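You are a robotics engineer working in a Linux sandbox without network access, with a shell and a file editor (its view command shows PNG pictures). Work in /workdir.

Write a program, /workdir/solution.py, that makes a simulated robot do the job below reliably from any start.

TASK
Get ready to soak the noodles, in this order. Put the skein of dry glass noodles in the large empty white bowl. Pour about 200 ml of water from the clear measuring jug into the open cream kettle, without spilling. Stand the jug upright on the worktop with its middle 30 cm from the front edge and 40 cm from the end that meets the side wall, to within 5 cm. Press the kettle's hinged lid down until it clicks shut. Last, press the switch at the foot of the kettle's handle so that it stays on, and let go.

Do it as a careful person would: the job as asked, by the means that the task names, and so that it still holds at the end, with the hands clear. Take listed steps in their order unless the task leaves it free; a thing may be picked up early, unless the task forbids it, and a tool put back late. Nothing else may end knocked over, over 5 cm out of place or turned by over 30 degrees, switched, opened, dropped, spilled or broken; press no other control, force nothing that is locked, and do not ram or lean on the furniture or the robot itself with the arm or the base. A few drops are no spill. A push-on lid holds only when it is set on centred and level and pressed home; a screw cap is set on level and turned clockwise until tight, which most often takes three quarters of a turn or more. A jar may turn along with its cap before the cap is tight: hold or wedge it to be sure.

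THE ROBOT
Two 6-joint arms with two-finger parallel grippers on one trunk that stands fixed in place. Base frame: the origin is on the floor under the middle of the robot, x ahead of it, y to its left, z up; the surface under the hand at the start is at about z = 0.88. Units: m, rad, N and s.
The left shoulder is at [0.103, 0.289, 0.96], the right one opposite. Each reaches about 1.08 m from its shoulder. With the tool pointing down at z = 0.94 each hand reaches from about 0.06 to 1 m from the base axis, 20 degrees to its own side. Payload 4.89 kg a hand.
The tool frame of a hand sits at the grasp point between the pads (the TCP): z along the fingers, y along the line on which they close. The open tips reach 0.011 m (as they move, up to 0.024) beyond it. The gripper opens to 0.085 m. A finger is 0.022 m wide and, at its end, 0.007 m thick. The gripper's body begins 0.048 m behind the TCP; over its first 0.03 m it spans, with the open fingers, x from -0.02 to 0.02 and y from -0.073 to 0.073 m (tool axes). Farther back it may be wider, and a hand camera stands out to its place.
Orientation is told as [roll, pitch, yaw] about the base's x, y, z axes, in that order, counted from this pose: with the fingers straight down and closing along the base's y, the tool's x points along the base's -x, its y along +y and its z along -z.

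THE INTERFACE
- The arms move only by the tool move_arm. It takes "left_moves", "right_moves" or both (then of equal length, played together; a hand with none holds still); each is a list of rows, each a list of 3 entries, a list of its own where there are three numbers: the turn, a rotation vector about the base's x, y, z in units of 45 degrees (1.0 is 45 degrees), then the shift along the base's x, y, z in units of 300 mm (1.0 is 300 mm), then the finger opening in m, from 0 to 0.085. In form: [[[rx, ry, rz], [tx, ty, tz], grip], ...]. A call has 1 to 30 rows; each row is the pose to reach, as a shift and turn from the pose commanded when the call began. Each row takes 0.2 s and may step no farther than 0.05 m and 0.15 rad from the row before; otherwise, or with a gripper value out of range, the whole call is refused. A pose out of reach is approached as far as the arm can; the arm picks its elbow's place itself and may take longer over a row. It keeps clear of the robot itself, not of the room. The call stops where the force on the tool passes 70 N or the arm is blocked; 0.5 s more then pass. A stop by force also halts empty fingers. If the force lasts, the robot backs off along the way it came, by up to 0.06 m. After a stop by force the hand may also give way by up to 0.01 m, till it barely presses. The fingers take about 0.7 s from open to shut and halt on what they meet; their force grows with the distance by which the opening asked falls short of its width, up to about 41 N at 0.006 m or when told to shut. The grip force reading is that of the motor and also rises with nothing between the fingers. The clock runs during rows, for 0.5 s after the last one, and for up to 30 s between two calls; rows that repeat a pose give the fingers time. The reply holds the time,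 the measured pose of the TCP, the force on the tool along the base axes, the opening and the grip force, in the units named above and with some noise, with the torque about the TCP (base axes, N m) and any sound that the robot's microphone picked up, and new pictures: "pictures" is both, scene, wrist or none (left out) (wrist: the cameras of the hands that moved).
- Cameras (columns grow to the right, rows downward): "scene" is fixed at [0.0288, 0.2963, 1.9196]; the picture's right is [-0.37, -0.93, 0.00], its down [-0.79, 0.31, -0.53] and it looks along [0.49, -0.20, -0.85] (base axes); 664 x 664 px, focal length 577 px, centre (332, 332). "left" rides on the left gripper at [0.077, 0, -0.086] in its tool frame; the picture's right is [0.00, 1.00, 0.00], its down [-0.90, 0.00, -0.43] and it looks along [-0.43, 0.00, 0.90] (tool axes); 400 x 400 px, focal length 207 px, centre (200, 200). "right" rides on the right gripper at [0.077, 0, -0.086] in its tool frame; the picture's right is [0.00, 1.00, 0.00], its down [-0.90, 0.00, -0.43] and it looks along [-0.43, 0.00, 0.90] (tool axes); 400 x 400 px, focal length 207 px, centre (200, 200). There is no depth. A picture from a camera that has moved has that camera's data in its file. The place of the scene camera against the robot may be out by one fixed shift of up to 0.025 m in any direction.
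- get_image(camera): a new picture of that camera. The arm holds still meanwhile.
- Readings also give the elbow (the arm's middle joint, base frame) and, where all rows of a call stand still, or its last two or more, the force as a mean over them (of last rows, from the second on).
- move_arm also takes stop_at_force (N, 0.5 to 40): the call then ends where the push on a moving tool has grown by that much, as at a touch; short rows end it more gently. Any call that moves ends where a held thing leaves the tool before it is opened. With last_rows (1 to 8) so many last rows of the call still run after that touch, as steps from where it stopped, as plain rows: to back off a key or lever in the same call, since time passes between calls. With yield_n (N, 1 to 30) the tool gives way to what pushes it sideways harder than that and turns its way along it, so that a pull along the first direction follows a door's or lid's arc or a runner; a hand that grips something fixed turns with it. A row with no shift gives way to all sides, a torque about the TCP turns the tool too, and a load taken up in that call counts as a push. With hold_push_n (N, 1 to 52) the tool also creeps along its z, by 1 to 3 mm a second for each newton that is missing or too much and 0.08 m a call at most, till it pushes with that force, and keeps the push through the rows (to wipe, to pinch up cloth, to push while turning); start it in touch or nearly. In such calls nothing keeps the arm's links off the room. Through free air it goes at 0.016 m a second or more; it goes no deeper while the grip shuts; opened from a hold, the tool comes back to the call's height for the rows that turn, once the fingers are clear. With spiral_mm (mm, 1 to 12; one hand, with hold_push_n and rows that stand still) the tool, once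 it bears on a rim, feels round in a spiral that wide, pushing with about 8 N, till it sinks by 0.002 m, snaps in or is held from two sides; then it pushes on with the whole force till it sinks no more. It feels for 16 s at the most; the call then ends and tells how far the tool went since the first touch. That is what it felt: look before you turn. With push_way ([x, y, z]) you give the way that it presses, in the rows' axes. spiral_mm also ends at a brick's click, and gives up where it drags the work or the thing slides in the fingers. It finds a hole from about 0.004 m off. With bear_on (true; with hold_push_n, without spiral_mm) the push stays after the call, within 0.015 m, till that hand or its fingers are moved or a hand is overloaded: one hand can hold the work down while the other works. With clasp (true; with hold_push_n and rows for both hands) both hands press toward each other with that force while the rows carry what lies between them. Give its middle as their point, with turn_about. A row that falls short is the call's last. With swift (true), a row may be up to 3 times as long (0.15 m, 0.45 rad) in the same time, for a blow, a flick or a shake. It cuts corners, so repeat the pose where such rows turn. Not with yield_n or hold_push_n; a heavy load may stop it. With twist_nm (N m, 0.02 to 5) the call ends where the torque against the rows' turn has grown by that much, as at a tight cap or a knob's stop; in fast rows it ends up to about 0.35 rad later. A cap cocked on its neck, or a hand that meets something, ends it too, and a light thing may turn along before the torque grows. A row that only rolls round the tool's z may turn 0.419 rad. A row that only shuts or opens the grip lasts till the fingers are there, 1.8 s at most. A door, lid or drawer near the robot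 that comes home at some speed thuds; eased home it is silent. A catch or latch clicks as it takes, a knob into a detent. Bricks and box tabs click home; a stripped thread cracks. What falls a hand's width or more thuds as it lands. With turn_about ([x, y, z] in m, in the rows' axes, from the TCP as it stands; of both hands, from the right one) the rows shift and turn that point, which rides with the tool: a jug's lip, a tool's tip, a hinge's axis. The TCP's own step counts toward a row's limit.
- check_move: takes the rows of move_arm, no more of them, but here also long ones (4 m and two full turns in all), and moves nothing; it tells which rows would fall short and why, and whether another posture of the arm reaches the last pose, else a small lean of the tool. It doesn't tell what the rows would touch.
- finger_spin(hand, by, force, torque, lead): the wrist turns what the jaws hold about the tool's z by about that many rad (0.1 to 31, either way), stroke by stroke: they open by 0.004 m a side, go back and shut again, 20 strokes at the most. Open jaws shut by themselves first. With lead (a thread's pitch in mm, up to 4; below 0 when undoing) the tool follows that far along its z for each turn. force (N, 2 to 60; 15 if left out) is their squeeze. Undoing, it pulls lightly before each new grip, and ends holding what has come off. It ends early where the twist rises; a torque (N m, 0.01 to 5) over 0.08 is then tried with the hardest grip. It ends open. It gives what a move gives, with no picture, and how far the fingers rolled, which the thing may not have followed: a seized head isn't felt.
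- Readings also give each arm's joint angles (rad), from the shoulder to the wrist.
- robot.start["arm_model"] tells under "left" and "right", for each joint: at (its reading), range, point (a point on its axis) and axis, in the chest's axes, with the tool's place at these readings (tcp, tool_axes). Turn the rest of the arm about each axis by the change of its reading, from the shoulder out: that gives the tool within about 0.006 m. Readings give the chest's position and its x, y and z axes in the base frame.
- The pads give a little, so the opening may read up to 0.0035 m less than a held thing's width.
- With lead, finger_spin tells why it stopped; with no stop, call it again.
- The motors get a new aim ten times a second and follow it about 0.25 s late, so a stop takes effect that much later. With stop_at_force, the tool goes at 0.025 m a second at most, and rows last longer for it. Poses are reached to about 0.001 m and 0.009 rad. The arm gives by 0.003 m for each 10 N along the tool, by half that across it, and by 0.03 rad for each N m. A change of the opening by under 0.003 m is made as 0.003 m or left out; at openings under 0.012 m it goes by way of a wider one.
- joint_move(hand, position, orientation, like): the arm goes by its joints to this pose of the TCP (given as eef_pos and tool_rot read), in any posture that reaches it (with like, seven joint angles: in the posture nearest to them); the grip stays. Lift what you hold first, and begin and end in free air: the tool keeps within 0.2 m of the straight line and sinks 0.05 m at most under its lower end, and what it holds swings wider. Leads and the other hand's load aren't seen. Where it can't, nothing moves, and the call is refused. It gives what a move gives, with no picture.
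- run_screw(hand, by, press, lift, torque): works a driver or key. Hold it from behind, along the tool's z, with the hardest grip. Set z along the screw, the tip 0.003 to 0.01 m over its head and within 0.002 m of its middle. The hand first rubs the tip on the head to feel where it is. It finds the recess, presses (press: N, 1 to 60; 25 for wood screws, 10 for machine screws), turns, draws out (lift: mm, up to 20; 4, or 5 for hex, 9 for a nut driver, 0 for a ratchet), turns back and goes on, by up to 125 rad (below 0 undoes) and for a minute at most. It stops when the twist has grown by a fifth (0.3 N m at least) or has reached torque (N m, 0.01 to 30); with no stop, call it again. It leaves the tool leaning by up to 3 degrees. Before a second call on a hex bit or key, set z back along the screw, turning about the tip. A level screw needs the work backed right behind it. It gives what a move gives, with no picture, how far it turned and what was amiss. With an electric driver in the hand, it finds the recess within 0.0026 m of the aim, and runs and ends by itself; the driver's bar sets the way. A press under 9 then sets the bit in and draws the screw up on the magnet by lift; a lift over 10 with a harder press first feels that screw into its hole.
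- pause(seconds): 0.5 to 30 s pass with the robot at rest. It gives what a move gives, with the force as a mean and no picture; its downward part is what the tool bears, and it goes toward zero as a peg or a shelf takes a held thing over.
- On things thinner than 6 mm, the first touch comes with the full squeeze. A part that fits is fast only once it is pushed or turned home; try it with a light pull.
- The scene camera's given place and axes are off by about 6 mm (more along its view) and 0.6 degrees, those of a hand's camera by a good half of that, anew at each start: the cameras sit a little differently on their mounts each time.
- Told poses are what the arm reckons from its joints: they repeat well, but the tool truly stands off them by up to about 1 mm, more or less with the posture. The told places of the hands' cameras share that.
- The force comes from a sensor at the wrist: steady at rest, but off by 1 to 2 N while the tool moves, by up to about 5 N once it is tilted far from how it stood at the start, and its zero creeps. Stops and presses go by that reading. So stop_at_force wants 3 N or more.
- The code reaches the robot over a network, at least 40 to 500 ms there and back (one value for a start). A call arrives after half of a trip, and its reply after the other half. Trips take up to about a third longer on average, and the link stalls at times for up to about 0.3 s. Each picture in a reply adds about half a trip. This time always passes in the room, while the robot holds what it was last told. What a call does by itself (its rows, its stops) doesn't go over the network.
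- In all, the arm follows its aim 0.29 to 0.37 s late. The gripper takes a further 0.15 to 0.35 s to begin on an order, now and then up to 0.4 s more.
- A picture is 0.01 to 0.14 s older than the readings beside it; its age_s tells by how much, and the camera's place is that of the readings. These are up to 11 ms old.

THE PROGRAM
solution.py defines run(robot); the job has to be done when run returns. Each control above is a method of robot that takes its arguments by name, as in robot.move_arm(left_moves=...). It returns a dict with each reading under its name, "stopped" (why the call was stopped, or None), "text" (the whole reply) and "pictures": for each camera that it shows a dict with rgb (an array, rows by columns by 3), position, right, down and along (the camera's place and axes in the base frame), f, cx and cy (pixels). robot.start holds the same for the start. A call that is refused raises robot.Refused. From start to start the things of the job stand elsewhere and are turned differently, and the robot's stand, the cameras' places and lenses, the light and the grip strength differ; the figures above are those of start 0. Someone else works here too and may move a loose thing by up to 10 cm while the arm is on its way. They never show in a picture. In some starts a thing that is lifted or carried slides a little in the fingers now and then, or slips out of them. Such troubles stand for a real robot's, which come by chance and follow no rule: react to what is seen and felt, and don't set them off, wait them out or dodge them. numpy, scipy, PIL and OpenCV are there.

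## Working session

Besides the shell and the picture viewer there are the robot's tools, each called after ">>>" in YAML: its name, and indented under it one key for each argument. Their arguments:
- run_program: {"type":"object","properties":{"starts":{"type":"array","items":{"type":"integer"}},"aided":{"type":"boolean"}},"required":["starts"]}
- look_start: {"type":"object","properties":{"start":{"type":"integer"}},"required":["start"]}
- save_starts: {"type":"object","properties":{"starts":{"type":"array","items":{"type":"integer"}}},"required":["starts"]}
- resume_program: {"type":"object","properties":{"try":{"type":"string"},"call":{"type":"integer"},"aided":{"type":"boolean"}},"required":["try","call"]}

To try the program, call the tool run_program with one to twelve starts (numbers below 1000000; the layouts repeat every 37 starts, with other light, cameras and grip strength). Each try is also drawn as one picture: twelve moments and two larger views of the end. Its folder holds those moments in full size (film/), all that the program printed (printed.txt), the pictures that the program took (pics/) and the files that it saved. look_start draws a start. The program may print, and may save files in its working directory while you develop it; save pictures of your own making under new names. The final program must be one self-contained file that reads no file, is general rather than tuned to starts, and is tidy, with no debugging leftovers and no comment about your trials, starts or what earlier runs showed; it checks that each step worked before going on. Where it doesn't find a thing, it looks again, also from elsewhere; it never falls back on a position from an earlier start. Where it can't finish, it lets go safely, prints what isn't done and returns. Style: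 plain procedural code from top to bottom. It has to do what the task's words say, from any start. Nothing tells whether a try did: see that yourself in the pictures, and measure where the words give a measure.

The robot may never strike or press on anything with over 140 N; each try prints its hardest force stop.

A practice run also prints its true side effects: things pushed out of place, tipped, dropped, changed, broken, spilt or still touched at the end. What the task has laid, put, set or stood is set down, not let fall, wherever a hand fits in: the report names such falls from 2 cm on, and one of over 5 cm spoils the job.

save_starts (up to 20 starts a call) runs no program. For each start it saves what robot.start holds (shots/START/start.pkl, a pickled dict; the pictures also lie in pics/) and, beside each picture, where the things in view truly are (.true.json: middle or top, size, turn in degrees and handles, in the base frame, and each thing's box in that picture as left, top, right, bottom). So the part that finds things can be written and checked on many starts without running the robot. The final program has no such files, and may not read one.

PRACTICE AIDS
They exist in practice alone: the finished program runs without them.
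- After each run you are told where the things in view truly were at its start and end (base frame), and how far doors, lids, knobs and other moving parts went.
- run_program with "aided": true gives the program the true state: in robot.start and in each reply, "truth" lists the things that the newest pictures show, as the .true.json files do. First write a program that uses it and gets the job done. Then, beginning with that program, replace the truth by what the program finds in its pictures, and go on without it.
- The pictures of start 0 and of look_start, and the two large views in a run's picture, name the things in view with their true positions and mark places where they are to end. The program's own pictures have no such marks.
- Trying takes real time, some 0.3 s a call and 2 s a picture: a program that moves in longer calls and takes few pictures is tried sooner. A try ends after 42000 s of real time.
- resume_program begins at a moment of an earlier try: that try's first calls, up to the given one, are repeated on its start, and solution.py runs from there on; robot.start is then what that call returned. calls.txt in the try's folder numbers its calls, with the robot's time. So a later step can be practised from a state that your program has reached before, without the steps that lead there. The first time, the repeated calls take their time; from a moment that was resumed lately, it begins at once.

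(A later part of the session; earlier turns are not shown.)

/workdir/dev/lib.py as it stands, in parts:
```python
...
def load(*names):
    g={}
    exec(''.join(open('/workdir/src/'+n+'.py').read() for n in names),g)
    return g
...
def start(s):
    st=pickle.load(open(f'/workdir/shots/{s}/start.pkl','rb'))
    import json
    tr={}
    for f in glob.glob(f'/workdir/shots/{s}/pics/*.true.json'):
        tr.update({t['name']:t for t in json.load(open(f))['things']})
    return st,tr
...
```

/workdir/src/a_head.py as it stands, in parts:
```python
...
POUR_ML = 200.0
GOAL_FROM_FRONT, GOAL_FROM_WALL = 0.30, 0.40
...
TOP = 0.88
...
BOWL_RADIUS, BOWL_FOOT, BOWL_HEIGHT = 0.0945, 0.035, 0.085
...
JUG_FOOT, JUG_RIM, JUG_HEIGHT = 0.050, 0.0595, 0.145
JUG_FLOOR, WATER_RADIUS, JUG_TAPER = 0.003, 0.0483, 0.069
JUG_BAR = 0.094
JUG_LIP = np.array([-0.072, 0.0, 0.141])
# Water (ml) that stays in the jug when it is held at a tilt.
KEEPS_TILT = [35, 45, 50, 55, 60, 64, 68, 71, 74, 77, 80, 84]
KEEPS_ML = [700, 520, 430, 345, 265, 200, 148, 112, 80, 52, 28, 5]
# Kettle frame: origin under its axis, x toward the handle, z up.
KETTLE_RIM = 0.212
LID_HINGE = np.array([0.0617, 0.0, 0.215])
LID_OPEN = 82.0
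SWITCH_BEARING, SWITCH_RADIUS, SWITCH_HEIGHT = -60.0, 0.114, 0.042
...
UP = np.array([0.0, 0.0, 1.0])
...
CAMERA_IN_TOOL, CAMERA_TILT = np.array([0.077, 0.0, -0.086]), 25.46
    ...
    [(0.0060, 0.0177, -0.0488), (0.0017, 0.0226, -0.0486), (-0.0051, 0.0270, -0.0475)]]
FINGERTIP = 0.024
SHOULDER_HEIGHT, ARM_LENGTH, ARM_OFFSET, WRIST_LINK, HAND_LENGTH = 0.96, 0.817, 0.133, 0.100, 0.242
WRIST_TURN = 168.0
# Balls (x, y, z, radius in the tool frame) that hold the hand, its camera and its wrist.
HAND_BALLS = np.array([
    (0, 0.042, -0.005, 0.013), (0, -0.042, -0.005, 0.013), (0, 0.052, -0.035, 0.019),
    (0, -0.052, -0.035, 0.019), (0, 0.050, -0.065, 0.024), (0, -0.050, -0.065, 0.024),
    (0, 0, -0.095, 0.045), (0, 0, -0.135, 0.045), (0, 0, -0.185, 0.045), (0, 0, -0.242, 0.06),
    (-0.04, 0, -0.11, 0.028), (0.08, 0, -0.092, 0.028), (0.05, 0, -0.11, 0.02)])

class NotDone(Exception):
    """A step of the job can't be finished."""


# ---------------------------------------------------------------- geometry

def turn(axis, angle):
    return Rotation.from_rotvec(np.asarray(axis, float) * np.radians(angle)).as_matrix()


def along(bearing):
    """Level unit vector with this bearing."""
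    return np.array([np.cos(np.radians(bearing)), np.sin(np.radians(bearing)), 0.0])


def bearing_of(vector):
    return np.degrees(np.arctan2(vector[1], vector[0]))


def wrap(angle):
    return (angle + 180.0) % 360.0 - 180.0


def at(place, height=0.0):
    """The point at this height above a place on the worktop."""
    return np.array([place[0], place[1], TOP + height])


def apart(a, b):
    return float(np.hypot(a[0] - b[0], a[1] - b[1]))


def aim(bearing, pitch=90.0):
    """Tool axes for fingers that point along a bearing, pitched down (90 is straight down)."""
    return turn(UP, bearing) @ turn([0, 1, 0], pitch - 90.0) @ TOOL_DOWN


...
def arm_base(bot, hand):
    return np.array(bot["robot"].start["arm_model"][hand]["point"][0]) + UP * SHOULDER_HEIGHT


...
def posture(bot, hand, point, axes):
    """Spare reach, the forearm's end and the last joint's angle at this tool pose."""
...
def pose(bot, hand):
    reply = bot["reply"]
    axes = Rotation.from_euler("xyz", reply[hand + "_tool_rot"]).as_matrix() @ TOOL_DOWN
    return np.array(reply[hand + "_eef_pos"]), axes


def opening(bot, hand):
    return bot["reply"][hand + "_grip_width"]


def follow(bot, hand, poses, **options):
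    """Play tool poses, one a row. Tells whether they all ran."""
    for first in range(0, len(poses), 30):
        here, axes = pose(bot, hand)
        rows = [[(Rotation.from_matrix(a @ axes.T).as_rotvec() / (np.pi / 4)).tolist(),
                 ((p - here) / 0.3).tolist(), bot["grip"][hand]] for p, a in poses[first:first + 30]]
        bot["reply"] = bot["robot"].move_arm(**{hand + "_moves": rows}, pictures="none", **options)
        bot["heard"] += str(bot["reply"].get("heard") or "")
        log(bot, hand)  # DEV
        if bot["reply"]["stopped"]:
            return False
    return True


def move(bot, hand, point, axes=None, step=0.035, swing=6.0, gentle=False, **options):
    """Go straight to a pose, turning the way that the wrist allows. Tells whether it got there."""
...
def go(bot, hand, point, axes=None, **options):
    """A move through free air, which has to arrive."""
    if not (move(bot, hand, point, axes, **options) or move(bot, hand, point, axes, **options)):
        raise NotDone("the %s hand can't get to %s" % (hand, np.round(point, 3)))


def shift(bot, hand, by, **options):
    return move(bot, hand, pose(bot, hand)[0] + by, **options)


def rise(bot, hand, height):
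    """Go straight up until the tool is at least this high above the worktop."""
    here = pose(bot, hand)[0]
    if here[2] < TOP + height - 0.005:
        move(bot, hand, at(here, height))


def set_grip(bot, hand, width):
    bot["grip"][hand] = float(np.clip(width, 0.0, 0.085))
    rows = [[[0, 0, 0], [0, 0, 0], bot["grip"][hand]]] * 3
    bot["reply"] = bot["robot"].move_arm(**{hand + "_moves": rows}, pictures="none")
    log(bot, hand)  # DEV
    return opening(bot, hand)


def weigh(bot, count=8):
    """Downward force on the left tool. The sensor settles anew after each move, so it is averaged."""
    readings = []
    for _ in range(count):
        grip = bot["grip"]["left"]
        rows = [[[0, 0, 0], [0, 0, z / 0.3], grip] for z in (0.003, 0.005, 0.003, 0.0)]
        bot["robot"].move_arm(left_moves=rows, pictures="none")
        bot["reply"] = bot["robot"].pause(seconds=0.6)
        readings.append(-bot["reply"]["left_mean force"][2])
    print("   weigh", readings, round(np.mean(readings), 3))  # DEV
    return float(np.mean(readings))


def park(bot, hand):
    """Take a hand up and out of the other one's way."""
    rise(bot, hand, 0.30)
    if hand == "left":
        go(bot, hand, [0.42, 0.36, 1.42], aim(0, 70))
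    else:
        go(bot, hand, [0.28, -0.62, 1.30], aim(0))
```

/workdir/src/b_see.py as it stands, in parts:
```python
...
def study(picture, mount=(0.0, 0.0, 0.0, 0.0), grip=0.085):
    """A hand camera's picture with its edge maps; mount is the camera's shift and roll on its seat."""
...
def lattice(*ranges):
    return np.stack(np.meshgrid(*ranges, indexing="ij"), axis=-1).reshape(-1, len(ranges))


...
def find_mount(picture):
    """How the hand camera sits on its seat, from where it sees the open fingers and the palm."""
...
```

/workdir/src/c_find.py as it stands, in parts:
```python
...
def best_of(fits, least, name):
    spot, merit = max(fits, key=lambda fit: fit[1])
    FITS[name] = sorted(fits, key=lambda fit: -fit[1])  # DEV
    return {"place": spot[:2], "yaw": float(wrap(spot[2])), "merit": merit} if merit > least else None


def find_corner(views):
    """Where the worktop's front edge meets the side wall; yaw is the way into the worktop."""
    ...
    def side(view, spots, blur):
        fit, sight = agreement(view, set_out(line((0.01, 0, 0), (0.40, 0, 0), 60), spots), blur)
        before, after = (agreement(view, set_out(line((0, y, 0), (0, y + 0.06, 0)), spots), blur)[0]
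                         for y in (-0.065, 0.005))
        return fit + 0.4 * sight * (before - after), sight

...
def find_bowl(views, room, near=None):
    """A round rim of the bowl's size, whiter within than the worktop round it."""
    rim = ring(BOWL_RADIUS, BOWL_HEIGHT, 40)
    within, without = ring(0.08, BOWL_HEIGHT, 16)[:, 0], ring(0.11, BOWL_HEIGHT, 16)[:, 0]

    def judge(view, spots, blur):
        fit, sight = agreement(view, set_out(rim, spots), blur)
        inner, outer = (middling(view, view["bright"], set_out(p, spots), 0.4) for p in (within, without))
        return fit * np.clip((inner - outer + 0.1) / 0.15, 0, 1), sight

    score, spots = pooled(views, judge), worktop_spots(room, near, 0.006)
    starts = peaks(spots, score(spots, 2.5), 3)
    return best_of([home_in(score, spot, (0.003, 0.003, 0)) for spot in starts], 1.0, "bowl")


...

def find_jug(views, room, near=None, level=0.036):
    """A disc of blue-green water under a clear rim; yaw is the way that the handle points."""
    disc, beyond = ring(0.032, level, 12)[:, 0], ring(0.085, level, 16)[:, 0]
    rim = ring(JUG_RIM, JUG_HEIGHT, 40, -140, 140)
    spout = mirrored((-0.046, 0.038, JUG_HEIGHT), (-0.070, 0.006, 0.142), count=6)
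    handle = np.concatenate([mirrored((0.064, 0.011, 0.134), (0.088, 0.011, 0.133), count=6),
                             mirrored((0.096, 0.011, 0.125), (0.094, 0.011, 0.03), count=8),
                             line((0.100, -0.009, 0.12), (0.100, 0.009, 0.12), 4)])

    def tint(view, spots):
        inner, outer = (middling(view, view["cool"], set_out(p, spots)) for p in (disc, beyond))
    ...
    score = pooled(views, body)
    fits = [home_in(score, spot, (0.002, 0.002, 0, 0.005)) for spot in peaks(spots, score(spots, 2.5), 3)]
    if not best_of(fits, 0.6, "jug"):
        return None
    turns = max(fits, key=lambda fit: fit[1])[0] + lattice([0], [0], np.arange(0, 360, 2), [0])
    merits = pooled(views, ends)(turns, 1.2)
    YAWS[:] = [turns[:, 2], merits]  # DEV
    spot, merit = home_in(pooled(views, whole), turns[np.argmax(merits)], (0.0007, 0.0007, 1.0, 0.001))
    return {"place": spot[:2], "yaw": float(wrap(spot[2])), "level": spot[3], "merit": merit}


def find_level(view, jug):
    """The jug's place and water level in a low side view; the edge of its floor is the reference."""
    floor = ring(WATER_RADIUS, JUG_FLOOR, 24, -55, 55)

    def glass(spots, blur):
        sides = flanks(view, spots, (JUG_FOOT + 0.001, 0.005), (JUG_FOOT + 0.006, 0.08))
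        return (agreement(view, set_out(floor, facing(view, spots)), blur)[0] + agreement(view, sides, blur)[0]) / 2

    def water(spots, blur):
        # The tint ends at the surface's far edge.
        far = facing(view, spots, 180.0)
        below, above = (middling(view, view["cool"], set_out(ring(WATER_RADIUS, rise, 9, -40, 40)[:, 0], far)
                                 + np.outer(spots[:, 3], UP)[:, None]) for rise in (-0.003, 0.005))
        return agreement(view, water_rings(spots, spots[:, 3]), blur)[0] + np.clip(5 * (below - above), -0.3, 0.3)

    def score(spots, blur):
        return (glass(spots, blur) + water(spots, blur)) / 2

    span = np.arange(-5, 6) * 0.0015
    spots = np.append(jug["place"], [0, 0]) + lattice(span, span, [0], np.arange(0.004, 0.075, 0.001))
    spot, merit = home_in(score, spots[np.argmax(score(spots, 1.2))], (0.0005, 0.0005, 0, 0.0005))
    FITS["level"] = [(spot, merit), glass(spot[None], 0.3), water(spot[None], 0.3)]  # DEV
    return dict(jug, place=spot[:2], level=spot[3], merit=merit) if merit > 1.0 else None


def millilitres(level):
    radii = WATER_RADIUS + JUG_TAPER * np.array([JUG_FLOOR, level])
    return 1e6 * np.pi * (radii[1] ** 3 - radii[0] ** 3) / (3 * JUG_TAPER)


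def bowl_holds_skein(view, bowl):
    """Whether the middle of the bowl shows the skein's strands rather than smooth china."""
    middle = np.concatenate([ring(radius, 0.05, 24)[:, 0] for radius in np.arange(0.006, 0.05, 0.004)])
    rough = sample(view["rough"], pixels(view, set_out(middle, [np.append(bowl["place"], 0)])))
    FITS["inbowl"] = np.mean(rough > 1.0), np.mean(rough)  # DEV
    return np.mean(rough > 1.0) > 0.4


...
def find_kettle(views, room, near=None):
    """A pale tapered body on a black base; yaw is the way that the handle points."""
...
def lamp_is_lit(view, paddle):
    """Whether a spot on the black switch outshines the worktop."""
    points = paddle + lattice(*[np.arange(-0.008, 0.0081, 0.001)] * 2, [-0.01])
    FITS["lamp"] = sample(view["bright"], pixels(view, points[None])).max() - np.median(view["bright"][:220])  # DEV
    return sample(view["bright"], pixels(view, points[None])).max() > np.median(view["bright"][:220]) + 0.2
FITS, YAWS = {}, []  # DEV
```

```bash
cd /workdir && python - <<'E'
import re
p='src/a_head.py'; s=open(p).read()
s=s.replace('''KEEPS_TILT = [35, 45, 50, 55, 60, 64, 68, 71, 74, 77, 80, 84]
KEEPS_ML = [700, 520, 430, 345, 265, 200, 148, 112, 80, 52, 28, 5]
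''','''KEEPS_ML = [9, 15, 23, 32, 42, 52, 64, 77, 90, 118, 182, 257, 341, 410, 600, 780]
KEEPS_TILT = [80, 79, 78, 77, 76, 75, 74, 73, 72, 70, 66, 62, 58, 55, 45, 33]
''')
s=s.replace('''# Water (ml) that stays in the jug when it is held at a tilt.''','''# Water (ml) that stays in the jug when the hand tilts it so far.''')
s=s[:s.index('def weigh(')]+'''def park(bot, hand):
    """Take a hand up and out of the other one's way."""
    rise(bot, hand, 0.30)
    if hand == "left":
        go(bot, hand, [0.50, 0.34, 1.54], aim(0, 30))
    else:
        go(bot, hand, [0.28, -0.62, 1.30], aim(0))
'''
s=s.replace('''class NotDone(Exception):
    """A step of the job can't be finished."""
''','''class NotDone(Exception):
    """A step of the job can't be finished."""


class Slipped(Exception):
    """The held thing has left the fingers."""
''')
s=s.replace('''        log(bot, hand)  # DEV
        if bot["reply"]["stopped"]:
''','''        log(bot, hand)  # DEV
        if bot["held"] and opening(bot, hand) < LEAST_OPENING[bot["held"]]:
            bot["held"] = None
            raise Slipped()
        if bot["reply"]["stopped"]:
''')
s=s.replace('''FINGERTIP = 0.024
''','''FINGERTIP = 0.024
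# The skein is brittle, so the fingers only shut a little under its width.
SKEIN_GRIP = 0.051
LEAST_OPENING = {"skein": 0.0522, "jug": 0.005}
''')
open(p,'w').write(s)
p='src/c_find.py'; s=open(p).read()
s=s.replace('''for spot in starts], 1.0, "bowl")''','''for spot in starts], 1.0 if near is None else 0.7, "bowl")''')
s=s.replace('''def find_jug(views, room, near=None, level=0.036):
    """A disc of blue-green water under a clear rim; yaw is the way that the handle points."""
''','''def find_jug(views, room, near=None):
    """A disc of blue-green water under a clear rim; yaw is the way that the handle points."""
    level = room["level"]
''')
s=s.replace('''    return {"place": spot[:2], "yaw": float(wrap(spot[2])), "level": spot[3], "merit": merit}''','''    FITS["jug"] = [(spot, merit)] + FITS["jug"]  # DEV
    return {"place": spot[:2], "yaw": float(wrap(spot[2]))}''')
s=s.replace('''{"place": spot[:2], "yaw": float(wrap(spot[2])), "merit": merit} if''','''{"place": spot[:2], "yaw": float(wrap(spot[2]))} if''')
s=s.replace('''    return dict(jug, place=spot[:2], level=spot[3], merit=merit) if merit > 1.0 else None''','''    return dict(jug, place=spot[:2], level=spot[3]) if merit > 1.0 else None''')
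s=s.replace('''def bowl_holds_skein(''','''def level_of(water):
    levels = np.linspace(JUG_FLOOR, JUG_HEIGHT, 30)
    return float(np.interp(water, [millilitres(level) for level in levels], levels))


def bowl_holds_skein(''')
s=s.replace('''FITS, YAWS = {}, []  # DEV''','''

FINDERS = {"bowl": find_bowl, "jug": find_jug, "skein": find_skein, "kettle": find_kettle}
FITS, YAWS = {}, []  # DEV''')
open(p,'w').write(s)
E
cat > src/d_job.py <<'E'


# ---------------------------------------------------------------- planning

def gap_to_cone(points, place, foot, rim, height, hollow=False):
    """Distance from points to an upright tapered vessel."""
    out = np.hypot(points[:, 0] - place[0], points[:, 1] - place[1])
    level = points[:, 2] - TOP
    share = ((out - foot) * (rim - foot) + level * height) / ((rim - foot) ** 2 + height ** 2)
    share = np.clip(share, 0.0, 1.0)
    gap = np.hypot(out - foot - share * (rim - foot), level - share * height)
    inside = out < foot + share * (rim - foot)
    return gap if hollow else np.where(inside, np.where(level > height, level - height, -gap), gap)


def wall_gap(room, points):
    return (at(room["corner"]["place"]) - points) @ along(room["corner"]["yaw"] + 90.0)


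def room_to_spare(bot, hand, room, point, axes, at_work=None):
    """The least margin at a pose to the arm's limits, the wall, and the jug and bowl unless at work there."""
    spare, forearm_end, wrist = posture(bot, hand, point, axes)
    balls, radii = point + HAND_BALLS[:, :3] @ axes.T, HAND_BALLS[:, 3]
    gaps = [wall_gap(room, balls),
            gap_to_cone(balls, room["bowl"]["place"], BOWL_FOOT, BOWL_RADIUS, BOWL_HEIGHT, at_work == "bowl")]
    if at_work != "jug":
        jug = room["jug"]
        gaps += [gap_to_cone(balls, at(jug["place"]) + out * along(jug["yaw"]), foot, rim, JUG_HEIGHT)
                 for out, foot, rim in ((0.0, JUG_FOOT, JUG_RIM), (0.085, 0.018, 0.018), (-0.045, 0.005, 0.028))]
    return min((np.min(gaps, axis=0) - radii)[2 if at_work == "bowl" else 0:].min(), spare / 2,
               wall_gap(room, forearm_end) - 0.07, (WRIST_TURN - abs(wrist)) / 500)


def leaning(bot, hand, place, lean):
    """The turn that draws the wrist back toward its shoulder, so that the tool reaches farther."""
    return turn(along(bearing_of(at(place) - arm_base(bot, hand)) - 90.0), lean)


def overhead(bot, hand, place, pitch=90.0):
    """A pose from which the hand's camera looks down on a place."""
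    for lean in (0, 10, 20, 30):
        tip = leaning(bot, hand, place, lean)
        point, axes = at(place, 0.07) + tip @ [0.03, 0.0, 0.23], tip @ aim(0, pitch)
        if posture(bot, hand, point, axes)[0] > 0.02:
            break
    return point, axes


def plan_pick(bot, hand, room):
    """Pose for taking the skein across its width, and the way back from it; leans only to make room."""
    point = at(room["skein"]["place"], 0.024)
    plans = []
    for flip, lean, tilt in lattice((0, 180), (0, -12, 12, -24, 24), (0, -8, 8, -16, 16)):
        axes = aim(room["skein"]["yaw"] + flip, 90 + lean) @ turn([1, 0, 0], tilt)
        spare = min(room_to_spare(bot, hand, room, point - back * axes[:, 2], axes) for back in (0, 0.05, 0.1, 0.19))
        wrist = posture(bot, hand, point, axes)[2]
        plans.append((min(spare, 0.025) - 0.0003 * abs(lean) - 0.0007 * abs(tilt) - 0.00002 * abs(wrist), axes))
    merit, axes = max(plans, key=lambda plan: plan[0])
    print("plan_pick", hand, round(merit, 3), axes[:, 2].round(2))  # DEV
    return point, axes, -axes[:, 2]


def plan_drop(bot, hand, room):
    """Pose for laying the held skein in the bowl, and the way back from it."""
    point = at(room["bowl"]["place"], 0.045)
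    plans = []
    for lean, spin in lattice((0, 12, 24), np.arange(-180, 180, 15)):
        axes = leaning(bot, hand, point, lean) @ turn(UP, spin) @ bot["taken with"]
        spare = min(room_to_spare(bot, hand, room, point + UP * lift, axes, "bowl") for lift in (0.005, 0.16))
        wrist = posture(bot, hand, point, axes)[2]
        plans.append((min(spare, 0.012) - 0.0003 * lean - 0.00002 * abs(wrist), axes))
    merit, axes = max(plans, key=lambda plan: plan[0])
    print("plan_drop", hand, round(merit, 3), axes[:, 2].round(2))  # DEV
    return point, axes, UP


def goal_place(room):
    """Where the jug's axis is to stand; with its handle the jug's middle lies a little to the left of that."""
    corner = room["corner"]
    return (at(corner["place"]) + GOAL_FROM_FRONT * along(corner["yaw"])
            - (GOAL_FROM_WALL + 0.007) * along(corner["yaw"] + 90))[:2]


def slide_path(jug, spot, spin, flip):
    """Places, yaws and tool poses of a jug that is slid by the top of its handle, first aside and then round."""
    count = int(max(abs(spin) / 2.2, apart(spot, jug["place"]) / 0.004, 6))
    path = []
    for share in np.arange(count + 1) / count:
        aside, around = (1 - np.cos(np.pi * np.clip([share / 0.7, (share - 0.2) / 0.8], 0, 1))) / 2
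        place, yaw = jug["place"] + aside * (spot - jug["place"]), jug["yaw"] + around * spin
        path.append((place, yaw, at(place, 0.115) + 0.092 * along(yaw), aim(yaw + flip)))
    return path


def plan_slide(bot, room, spot):
    """The roomiest way to slide the jug to a spot with its handle to the left: spin and the hand's flip."""
    jug, bowl = room["jug"], room["bowl"]["place"]
    short = wrap(90 - jug["yaw"])
    plans = []
    for spin, flip in lattice((short, short - np.copysign(360, short)), (0, 180)):
        spare = min(min(room_to_spare(bot, "left", room, point, axes, "jug"), apart(point, bowl) - 0.11)
                    for _, _, point, axes in slide_path(jug, spot, spin, flip))
        plans.append((min(spare, 0.02) - 0.00004 * (abs(spin) + flip / 3), spin, flip))
    print("plan_slide", np.round(max(plans), 3), spot)  # DEV
    return max(plans)[1:]


def holding(origin, axes):
    """Tool pose that holds the jug at this pose, by its handle and from the side."""
    grip_axes = aim(-90, 30)
    return origin + axes @ ([JUG_BAR, 0, 0.085] - 0.011 * grip_axes[:, 2]), axes @ grip_axes


def side_view(jug):
    """Tool pose with the camera low in front of the jug."""
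    axes = aim(jug["yaw"] - 90, 40)
    camera = at(jug["place"], 0.10) - 0.215 * along(jug["yaw"] - 90) + 0.02 * along(jug["yaw"])
    return camera - axes @ CAMERA_IN_TOOL, axes


def side_room(bot, room, jug):
    """The margin for coming at the jug from the side; the wrist also needs room in front of the trunk."""
    poses = side_view(jug), holding(at(jug["place"]), turn(UP, jug["yaw"]))
    return min(min(room_to_spare(bot, "left", room, *one, "jug") for one in poses), jug["place"][0] - 0.50,
               apart(jug["place"], room["bowl"]["place"]) - 0.15, (20 - abs(wrap(jug["yaw"] - 90))) / 500,
               goal_place(room)[0] + 0.04 - jug["place"][0], jug["place"][1] - goal_place(room)[1] + 0.14)


def staging_spot(bot, room):
    """A free spot beside the jug's goal, where the hand can take it from the side."""
    goal = goal_place(room)

    def merit(spot):
        spare = side_room(bot, room, {"place": spot, "yaw": 90.0})
        return (min(spare, 0.035) - 0.2 * max(0, 0.075 - apart(spot, goal)) - 0.02 * apart(spot, room["jug"]["place"])
                - 0.3 * max(0, 0.24 - apart(spot, room["bowl"]["place"])))

    return max(goal + lattice(np.arange(-0.12, 0.011, 0.01), np.arange(-0.12, 0.081, 0.01)), key=merit)


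def pouring(place, heading, tilt):
    """Tool pose with the tilted jug's lip just over the mouth of a kettle at this place."""
    axes = turn(UP, heading + 180) @ turn([0, 1, 0], -tilt)
    height = np.interp(tilt, [0, 30, 40, 50, 60, 70, 80], [0.16, 0.095, 0.075, 0.058, 0.044, 0.033, 0.027])
    lip = at(place, KETTLE_RIM + height) - 0.015 * along(heading)
    return holding(lip - axes @ JUG_LIP, axes)


# ---------------------------------------------------------------- looking

def look(bot, hand):
    reply = bot["robot"].get_image(camera=hand)
    record(bot, reply, hand)  # DEV
    return study(reply["pictures"][hand], bot["mount"][hand], opening(bot, hand))


def search(bot, hand, room, name, near=None):
    """Look for a thing from one lookout after another, beginning where it was last seen."""
    corner = room["corner"]["place"]
    lookouts = list(corner + lattice((0.15, 0.30), (-0.22, -0.45, -0.70, -0.95)))
    if near is not None:
        lookouts = [near] + sorted(lookouts, key=lambda place: apart(place, near))
    rise(bot, hand, 0.30)
    for place in lookouts:
        point, axes = overhead(bot, hand, place, 55 if name == "kettle" else 90)
        if posture(bot, hand, point, axes)[0] > 0 and wall_gap(room, point) > 0.15:
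            move(bot, hand, point, axes)
            found = FINDERS[name]([look(bot, hand)], room)
            report(name, found)  # DEV
            if found:
                room[name] = found
                return
    raise NotDone("the %s can't be found" % name)


def close_in(bot, hand, room, name, plan, gaps):
    """Near the pose of plan() by stages, finding the thing anew at each; gives that pose, corrected."""
    for _ in range(5):
        point, axes, back = plan()
        go(bot, hand, point + gaps[0] * back, axes, step=0.025)
        for gap in gaps:
            if gap != gaps[0]:
                move(bot, hand, point + gap * back, axes, stop_at_force=6)
            old, found = room[name], FINDERS[name]([look(bot, hand)], room, room[name]["place"])
            report(name, found)  # DEV
            if not found:
                break
            room[name] = found
            spin = wrap(2 * (found["yaw"] - old["yaw"])) / 2 if name == "skein" else wrap(found["yaw"] - old["yaw"])
            if apart(found["place"], old["place"]) > 0.02 or abs(spin) > 15:
                break
            point, axes = at(found["place"]) + turn(UP, spin) @ (point - at(old["place"])), turn(UP, spin) @ axes
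        else:
            return point, axes
        shift(bot, hand, (gaps[0] - gap) * back)
        if not found:
            search(bot, hand, room, name, old["place"])
    raise NotDone("the %s isn't seen at one place twice" % name)


def view_jug(bot, room):
    """Find the jug from above, where the way of its handle shows best."""
    rise(bot, "left", 0.30)
    bot["grip"]["left"] = 0.085
    close_in(bot, "left", room, "jug", lambda: overhead(bot, "left", room["jug"]["place"]) + (UP,), [0.0])


def view_kettle(bot, room):
    def plan():
        axes = aim(room["kettle"]["yaw"] + 90, 60)
        camera = at(room["kettle"]["place"], 0.30) - 0.29 * along(room["kettle"]["yaw"] + 90)
        return camera - axes @ CAMERA_IN_TOOL, axes, UP

    rise(bot, "left", 0.28)
    bot["grip"]["left"] = 0.085
    close_in(bot, "left", room, "kettle", plan, [0.0])


def survey(bot, room):
    """Find the worktop's corner and the things, in the first pictures or else from elsewhere."""
    pictures = bot["robot"].start["pictures"]
    for hand in ("left", "right"):
        record(bot, bot["robot"].start, hand, "start")  # DEV
        bot["mount"][hand] = find_mount(pictures[hand])
    views = [study(pictures[hand], mount) for hand, mount in bot["mount"].items()]
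    park(bot, "right")
    room["corner"] = find_corner(views)
    for place in ((0.35, 0.30), (0.30, 0.20), (0.45, 0.35)):
        if not room["corner"]:
            go(bot, "left", at(place, 0.45), aim(0))
            room["corner"] = find_corner([look(bot, "left")])
    report("corner", room["corner"])  # DEV
    if not room["corner"]:
        raise NotDone("the worktop's corner can't be found")
    for name, finder in FINDERS.items():
        room[name] = finder(views, room)
        report(name, room[name])  # DEV
        if not room[name]:
            search(bot, "left", room, name)
    view_jug(bot, room)


# ---------------------------------------------------------------- the skein

def take_skein(bot, hand, room):
    """Lift the skein. Tells whether it is in the hand."""
    bot["grip"][hand] = 0.085
    point, axes = close_in(bot, hand, room, "skein", lambda: plan_pick(bot, hand, room), [0.19, 0.075])
    bot["grip"][hand] = 0.076
    move(bot, hand, point - 0.05 * axes[:, 2], axes, stop_at_force=6)
    move(bot, hand, point, axes, stop_at_force=6)
    if pose(bot, hand)[0][2] < point[2] + 0.005 and set_grip(bot, hand, SKEIN_GRIP) > LEAST_OPENING["skein"]:
        bot["held"], bot["taken with"] = "skein", axes
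    else:
        set_grip(bot, hand, 0.076)
    go(bot, hand, point - 0.19 * axes[:, 2], axes, step=0.02)
    return bot["held"] is not None


def lay_skein(bot, hand, room):
    """Lower the skein until it bears on the bowl, and let go."""
    for _ in range(4):
        point, axes = close_in(bot, hand, room, "bowl", lambda: plan_drop(bot, hand, room), [0.16, 0.09])
        arrived = move(bot, hand, point, axes, stop_at_force=4)
        if not arrived and pose(bot, hand)[0][2] > point[2] + 0.016:
            move(bot, hand, point, axes, stop_at_force=4)
        if bot["reply"]["stopped"] and pose(bot, hand)[0][2] < point[2] + 0.04:
            bot["held"] = None
            set_grip(bot, hand, 0.068)
            return
        rise(bot, hand, 0.20)
    raise NotDone("the skein doesn't come to rest in the bowl")


def skein_is_in_bowl(bot, hand, room):
    rise(bot, hand, 0.20)
    view = look(bot, hand)
    room["bowl"] = find_bowl([view], room, room["bowl"]["place"]) or room["bowl"]
    inside = bowl_holds_skein(view, room["bowl"])  # DEV
    print("in bowl", inside, FITS["inbowl"])  # DEV
    return bowl_holds_skein(view, room["bowl"])


def noodles_into_bowl(bot, room):
    for _ in range(5):
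        hand = min(("left", "right"), key=lambda one: max(
            apart(arm_base(bot, one), room[name]["place"]) for name in ("skein", "bowl")))
        park(bot, "right" if hand == "left" else "left")
        bot["hand"] = hand
        try:
            if not take_skein(bot, hand, room):
                continue
            lay_skein(bot, hand, room)
            last_held = room["bowl"]["place"]
        except Slipped:
            last_held = pose(bot, hand)[0][:2]
            rise(bot, hand, 0.30)
            go(bot, hand, *overhead(bot, hand, room["bowl"]["place"]))
        if skein_is_in_bowl(bot, hand, room):
            park(bot, "right")
            bot["hand"] = "left"
            return
        bot["grip"][hand] = 0.085
        search(bot, hand, room, "skein", last_held)
    raise NotDone("the skein can't be got into the bowl")


# ---------------------------------------------------------------- the jug

def slide_jug(bot, room, spot):
    """Take the top of the handle, and slide the jug to a spot with the handle to the left."""
    def plan():
        chosen[:] = plan_slide(bot, room, spot)
        return slide_path(room["jug"], spot, *chosen)[0][2:] + (UP,)

    chosen = []
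    bot["grip"]["left"] = 0.06
    point, axes = close_in(bot, "left", room, "jug", plan, [0.11])
    go(bot, "left", point + UP * 0.06, axes)
    move(bot, "left", point, axes, stop_at_force=5)
    if pose(bot, "left")[0][2] < point[2] + 0.004 and abs(set_grip(bot, "left", 0.0) - 0.022) < 0.004:
        spin = chosen[0] + wrap(90 - room["jug"]["yaw"] - chosen[0])
        path = slide_path(room["jug"], spot, spin, chosen[1])
        poses = [(point + UP * 0.003, axes) for _, _, point, axes in path]
        if follow(bot, "left", poses + [path[-1][2:]]):
            room["jug"] = {"place": spot, "yaw": 90.0}
    set_grip(bot, "left", 0.06)
    rise(bot, "left", 0.22)


def measure_water(bot, room):
    """Get the jug to stand side-on to the hand, and read from its level how much it holds."""
    for _ in range(6):
        view_jug(bot, room)
        if side_room(bot, room, room["jug"]) < 0.005:
            slide_jug(bot, room, staging_spot(bot, room))
            continue
        point, axes = side_view(room["jug"])
        go(bot, "left", at(point, 0.24), axes)
        go(bot, "left", point + UP * 0.07, axes)
        move(bot, "left", point, axes, stop_at_force=6)
        found = find_level(look(bot, "left"), room["jug"])
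        report("level", found)  # DEV
        if found:
            room["jug"], room["level"] = found, found["level"]
            return millilitres(found["level"])
    raise NotDone("the water level can't be read")


def back_off_jug(bot, yaw, height):
    """Open, and draw the fingers out of the handle at the height at which they went in."""
    bot["held"] = None
    set_grip(bot, "left", 0.022)
    bot["grip"]["left"] = 0.03
    point, axes = pose(bot, "left")
    point = np.append(point[:2], min(point[2], height)) + 0.004 * along(yaw)
    move(bot, "left", point, axes, stop_at_force=6)
    move(bot, "left", point - 0.05 * axes[:, 2] + 0.003 * along(yaw), axes, step=0.012)
    go(bot, "left", point - 0.10 * axes[:, 2] + 0.015 * along(yaw), axes)


def take_jug(bot, room):
    """Lift the jug by its handle. Tells whether it is in the hand."""
    jug = room["jug"]
    point, axes = holding(at(jug["place"]), turn(UP, jug["yaw"]))
    out = along(jug["yaw"])
    bot["grip"]["left"] = 0.032
    go(bot, "left", point - 0.07 * axes[:, 2] + 0.012 * out + 0.01 * UP, axes)
    go(bot, "left", point - 0.05 * axes[:, 2] + 0.004 * out, axes)
    found = find_level(look(bot, "left"), jug)
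    report("level", found)  # DEV
    if not found or apart(found["place"], jug["place"]) > 0.007:
        shift(bot, "left", -0.05 * axes[:, 2])
        return False
    if move(bot, "left", point + 0.004 * out, axes, stop_at_force=6):
        bot["grip"]["left"] = 0.022
        move(bot, "left", point, axes)
        if LEAST_OPENING["jug"] < set_grip(bot, "left", 0.0) < 0.015:
            bot["held"] = "jug"
            go(bot, "left", at(point, 0.30), axes, step=0.012, gentle=True)
            return True
    back_off_jug(bot, jug["yaw"], point[2])
    return False


def pour(bot, room, first, last):
    """Tilt the held jug over the kettle, from short of where the water starts to run up to the last tilt."""
    for _ in range(3):
        go(bot, "left", at(room["kettle"]["place"] + [-0.29, -0.10], 0.30), holding(UP, turn(UP, 90))[1],
           step=0.015, swing=2.5, gentle=True)
        found = find_kettle([look(bot, "left")], room, room["kettle"]["place"])
        report("kettle", found)  # DEV
        if not found or apart(found["place"], room["kettle"]["place"]) < 0.015:
            break
        room["kettle"] = found
    place, heading, ready = room["kettle"]["place"], room["kettle"]["yaw"] - 3, first - 12
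    # The jug is tilted short of the kettle, where the arm has room by the wall.
    shares = (1 - np.cos(np.pi * np.arange(31) / 30)) / 2
    tipping = [pouring(place + [-0.22 + 0.02 * s, -0.14 + 0.10 * s], heading, s * ready) for s in shares]
    go(bot, "left", *tipping[0], step=0.015, swing=2.5, gentle=True)
    reached = follow(bot, "left", tipping[1:]) and move(bot, "left", *pouring(place, heading, ready), step=0.012, gentle=True)
    if reached:
        look(bot, "left")  # DEV
        tilts = np.linspace(ready, last, int((last - ready) / 0.45) + 2)
        if follow(bot, "left", [pouring(place, heading, tilt) for tilt in tilts[1:]]):
            bot["reply"] = bot["robot"].pause(seconds=4)
        move(bot, "left", *pouring(place, heading, (ready + last) / 2), swing=1.2)
        move(bot, "left", *pouring(place, heading, ready), swing=1.2)
    go(bot, "left", *tipping[-1], step=0.015, gentle=True)
    follow(bot, "left", tipping[::-1])
    if not reached:
        raise NotDone("the jug can't be brought over the kettle")


def stand_jug(bot, room):
    """Lower the held jug at its goal until the worktop bears it, and let go."""
    goal = goal_place(room)
    # The jug hangs a little in the fingers; the hand leans against that.
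    point, axes = holding(at(goal), turn(UP, 90) @ turn([0, 1, 0], 2))
    go(bot, "left", at(point, 0.30), axes, step=0.02, swing=3, gentle=True)
    go(bot, "left", point + UP * 0.05, axes, step=0.02, gentle=True)
    look(bot, "left")  # DEV
    move(bot, "left", point - UP * 0.015, axes, step=0.003, stop_at_force=8)
    room["jug"] = {"place": goal, "yaw": 90.0}
    back_off_jug(bot, 90.0, point[2])


def water_into_kettle(bot, room):
    view_kettle(bot, room)
    full = water = measure_water(bot, room)
    keep, extra = max(full - POUR_ML, 0.0), 0.0
    for _ in range(6):
        try:
            if take_jug(bot, room):
                first, last = np.interp([water, keep], KEEPS_ML, KEEPS_TILT)
                print("POUR water %.0f keep %.0f first %.1f last %.1f extra %.1f" % (water, keep, first, last, extra))  # DEV
                pour(bot, room, first, last + extra)
                room["level"] = level_of(keep)
                stand_jug(bot, room)
                water = measure_water(bot, room)
                extra = min(extra + 0.7 * (last - np.interp(water, KEEPS_ML, KEEPS_TILT)), 5.0)
            else:
                water = measure_water(bot, room)
        except Slipped:
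            back_off_jug(bot, 90.0, np.inf)
            water = measure_water(bot, room)
        print("POURED %.0f of %.0f" % (full - water, full))  # DEV
        if full - water > 0.9 * POUR_ML:
            return
    raise NotDone("only %.0f ml went into the kettle" % (full - water))


def jug_to_its_place(bot, room):
    for _ in range(4):
        if apart(room["jug"]["place"], goal_place(room)) < 0.02:
            return
        view_jug(bot, room)
        slide_jug(bot, room, goal_place(room))
        view_jug(bot, room)
    raise NotDone("the jug doesn't stay at its place")


# ---------------------------------------------------------------- the kettle

def press(bot, depth, forces):
    """Push straight down, harder by steps, until there is a click. Tells whether there was one."""
    top = pose(bot, "left")[0]
    for force in forces:
        if move(bot, "left", top - UP * depth, step=0.002, stop_at_force=force) or "click" in bot["heard"]:
            break
    move(bot, "left", top)
    return "click" in bot["heard"]


def fingertip_on_lid(kettle, axes, angle, out, above):
    """Tool pose with the shut fingers' tip so far out from the hinge and above the lid, open by this angle."""
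    tip = turn(UP, kettle["yaw"]) @ (LID_HINGE + turn([0, 1, 0], angle) @ [-out, 0, above])
    return at(kettle["place"]) + tip - 0.018 * axes[:, 2], axes


def shut_lid(bot, room):
    """Tip the lid over from behind, and press its knob down."""
    bot["heard"] = ""
    for _ in range(3):
        view_kettle(bot, room)
        kettle = room["kettle"]
        low, steep = aim(kettle["yaw"] + 90, 24), aim(kettle["yaw"] + 90, 40)
        behind = fingertip_on_lid(kettle, low, LID_OPEN, 0.105, 0.05)[0]
        bot["grip"]["left"] = 0.0
        go(bot, "left", behind - 0.14 * along(kettle["yaw"] + 90), low)
        go(bot, "left", behind, low)
        angles = np.arange(LID_OPEN + 12, 35, -3)
        follow(bot, "left", [fingertip_on_lid(kettle, low, angle, 0.105, 0.02) for angle in angles], stop_at_force=8)
        go(bot, "left", *fingertip_on_lid(kettle, steep, 0, 0.0745, 0.06))
        clicked = press(bot, 0.05, (8, 15, 25, 40))
        shift(bot, "left", -0.12 * along(kettle["yaw"] + 90))
        if clicked:
            return
    raise NotDone("the lid doesn't click shut")


def switch_on(bot, room):
    for _ in range(3):
        view_kettle(bot, room)
        kettle = room["kettle"]
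        paddle = at(kettle["place"], SWITCH_HEIGHT) + SWITCH_RADIUS * along(kettle["yaw"] + SWITCH_BEARING)
        axes = aim(kettle["yaw"] + 100, 55)
        above = paddle + UP * 0.025 - FINGERTIP * axes[:, 2]
        bot["grip"]["left"], bot["heard"] = 0.0, ""
        go(bot, "left", above - 0.07 * axes[:, 2], axes)
        go(bot, "left", above, axes, step=0.015)
        press(bot, 0.045, (6, 12, 22))
        go(bot, "left", above - 0.07 * axes[:, 2], axes)
        lit = lamp_is_lit(look(bot, "left"), paddle)
        print("lamp", lit, FITS["lamp"], bot["heard"])  # DEV
        if lit:
            return
    raise NotDone("the switch doesn't stay on")


# ---------------------------------------------------------------- the job

def let_go(bot, room):
    """Set down whatever is in the hand, and take the hand away."""
    hand = bot["hand"]
    if bot["held"] == "jug":
        stand_jug(bot, room)
    elif bot["held"] == "skein":
        rise(bot, hand, 0.20)
        go(bot, hand, at(room["skein"]["place"], 0.20), bot["taken with"])
        move(bot, hand, at(room["skein"]["place"], 0.024), stop_at_force=4)
        bot["held"] = None
        set_grip(bot, hand, 0.076)
    park(bot, hand)


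def run(robot):
    bot = {"robot": robot, "reply": robot.start, "mount": {}, "grip": {"left": 0.085, "right": 0.085},
           "hand": "left", "held": None, "heard": ""}
    # Until it is read, the jug is taken to hold somewhat more than is to be poured.
    room = {"level": level_of(1.3 * POUR_ML)}
    steps = [(survey, "finding the things"), (noodles_into_bowl, "skein into the bowl"),
             (water_into_kettle, "water into the kettle"), (jug_to_its_place, "jug to its place"),
             (shut_lid, "lid shut"), (switch_on, "kettle switched on")]
    steps = steps[:STEPS]  # DEV
    for number, (step, _) in enumerate(steps):
        try:
            print("STEP", _)  # DEV
            step(bot, room)
        except (NotDone, robot.Refused) as trouble:
            print("Stopped: %s. Not done: %s." % (trouble, ", ".join(words for _, words in steps[number:])))
            break
    try:
        let_go(bot, room)
    except (NotDone, Slipped, robot.Refused) as trouble:
        print("The hand couldn't be taken clear:", trouble)
E
cat > src/dev_log2.py <<'E'

import pickle, sys
DEV = {"n": 0, "truth": {}}
STEPS = 9
NAMES = {"skein": "skein of dry glass noodles", "bowl": "soaking bowl", "jug": "measuring jug", "level": "measuring jug", "kettle": "kettle"}
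def log(bot, hand):
    r = bot["reply"]
    extra = [l[:130] for l in r["text"].split("\n") if not l.startswith(("clock", "left_", "right_", "chest", "pictures", "left joints", "right joints"))]
    print("  t=%.1f" % r["clock"], hand[0], r[hand + "_eef_pos"], r[hand + "_tool_rot"], "F", r[hand + "_force"], "T", r[hand + "_ft_torque"], "w", r[hand + "_grip_width"], r[hand + "_finger_force"], "!! %s" % extra if extra else "")
def record(bot, reply, camera, tag=None):
    DEV["n"] += 1
    if tag is None:
        f = sys._getframe(2)
        tag = f.f_code.co_name
        if tag in ("close_in", "search"):
            tag = tag[:6].strip("_") + "_" + f.f_locals["name"] + ("%03d" % round(1000 * f.f_locals["gap"]) if tag == "close_in" else "")
    truth = {x["name"]: x for x in reply.get("truth") or []}
    DEV["truth"].update(truth)
    pic = dict(reply["pictures"][camera]); rgb = pic.pop("rgb")
    name = "v%02d_%s" % (DEV["n"], tag)
    cv2.imwrite(name + ".png", rgb[..., ::-1])
    pickle.dump(dict(pic=pic, truth=truth, camera=camera, read={k: v for k, v in bot["reply"].items() if k not in ("pictures", "truth", "arm_model")}), open(name + ".pkl", "wb"))
    print(" pic", name, {k[:7]: (v.get("centre"), v.get("yaw"), v.get("tilt")) for k, v in truth.items() if k[:3] in ("ske", "soa", "mea")})
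def report(name, found):
    text = "SEE %s " % name
    fits = FITS.get(name) or []
    if found:
        text += "%s yaw %.0f " % (found["place"].round(3), found["yaw"])
        if name == "level": text += "ml %.0f " % millilitres(found["level"])
        t = DEV["truth"].get(NAMES.get(name))
        if t:
            p = np.array(t["centre"][:2]) - {"jug": 0.0145, "level": 0.0145, "kettle": 0.0315}.get(name, 0) * along(t["yaw"])[:2]
            m = 2 if name == "skein" else 1
            text += "err %s %.0f " % (((found["place"] - p) * 1000).round(), 0 if name == "bowl" else wrap(m * (found["yaw"] - t["yaw"])) / m)
    else:
        text += "NONE "
    print(text, "merit", [round(float(f[1] if len(f) > 1 else f[0]), 2) for f in fits][:4])
E
cat > dev/build.py <<'E'
import sys,re
mode=sys.argv[1]
rd=lambda n:open('/workdir/src/'+n+'.py').read()
if mode=='dev':
    s=rd('a_head')+rd('dev_log2')+rd('b_see')+rd('c_find')+rd('d_job')
    if len(sys.argv)>2: s=s.replace('STEPS = 9','STEPS = '+sys.argv[2])
else:
    s=rd('a_head')+rd('b_see')+rd('c_find')+rd('d_job')
    s=''.join(l for l in s.splitlines(True) if not l.rstrip().endswith('# DEV'))
open('/workdir/solution.py','w').write(s)
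compile(s,'solution.py','exec')
print(len(s.splitlines()),'lines')
E
python dev/build.py dev; python -m pyflakes solution.py 2>&1 | head; grep -n "def turn" -A3 src/a_head.py; python - <<'E'
import numpy as np
from scipy.spatial.transform import Rotation as R
# sign check: pouring uses turn(y,-tilt); sag is +2.5 deg of pouring tilt, so +2 about y leans back
print(R.from_rotvec([0,np.radians(-10),0]).as_matrix()@[0,0,1])
E
```

```text
1189 lines
python3.13: No module named pyflakes
68:def turn(axis, angle):
69-    return Rotation.from_rotvec(np.asarray(axis, float) * np.radians(angle)).as_matrix()
70-
71-
[-0.17364818  0.          0.98480775]
```

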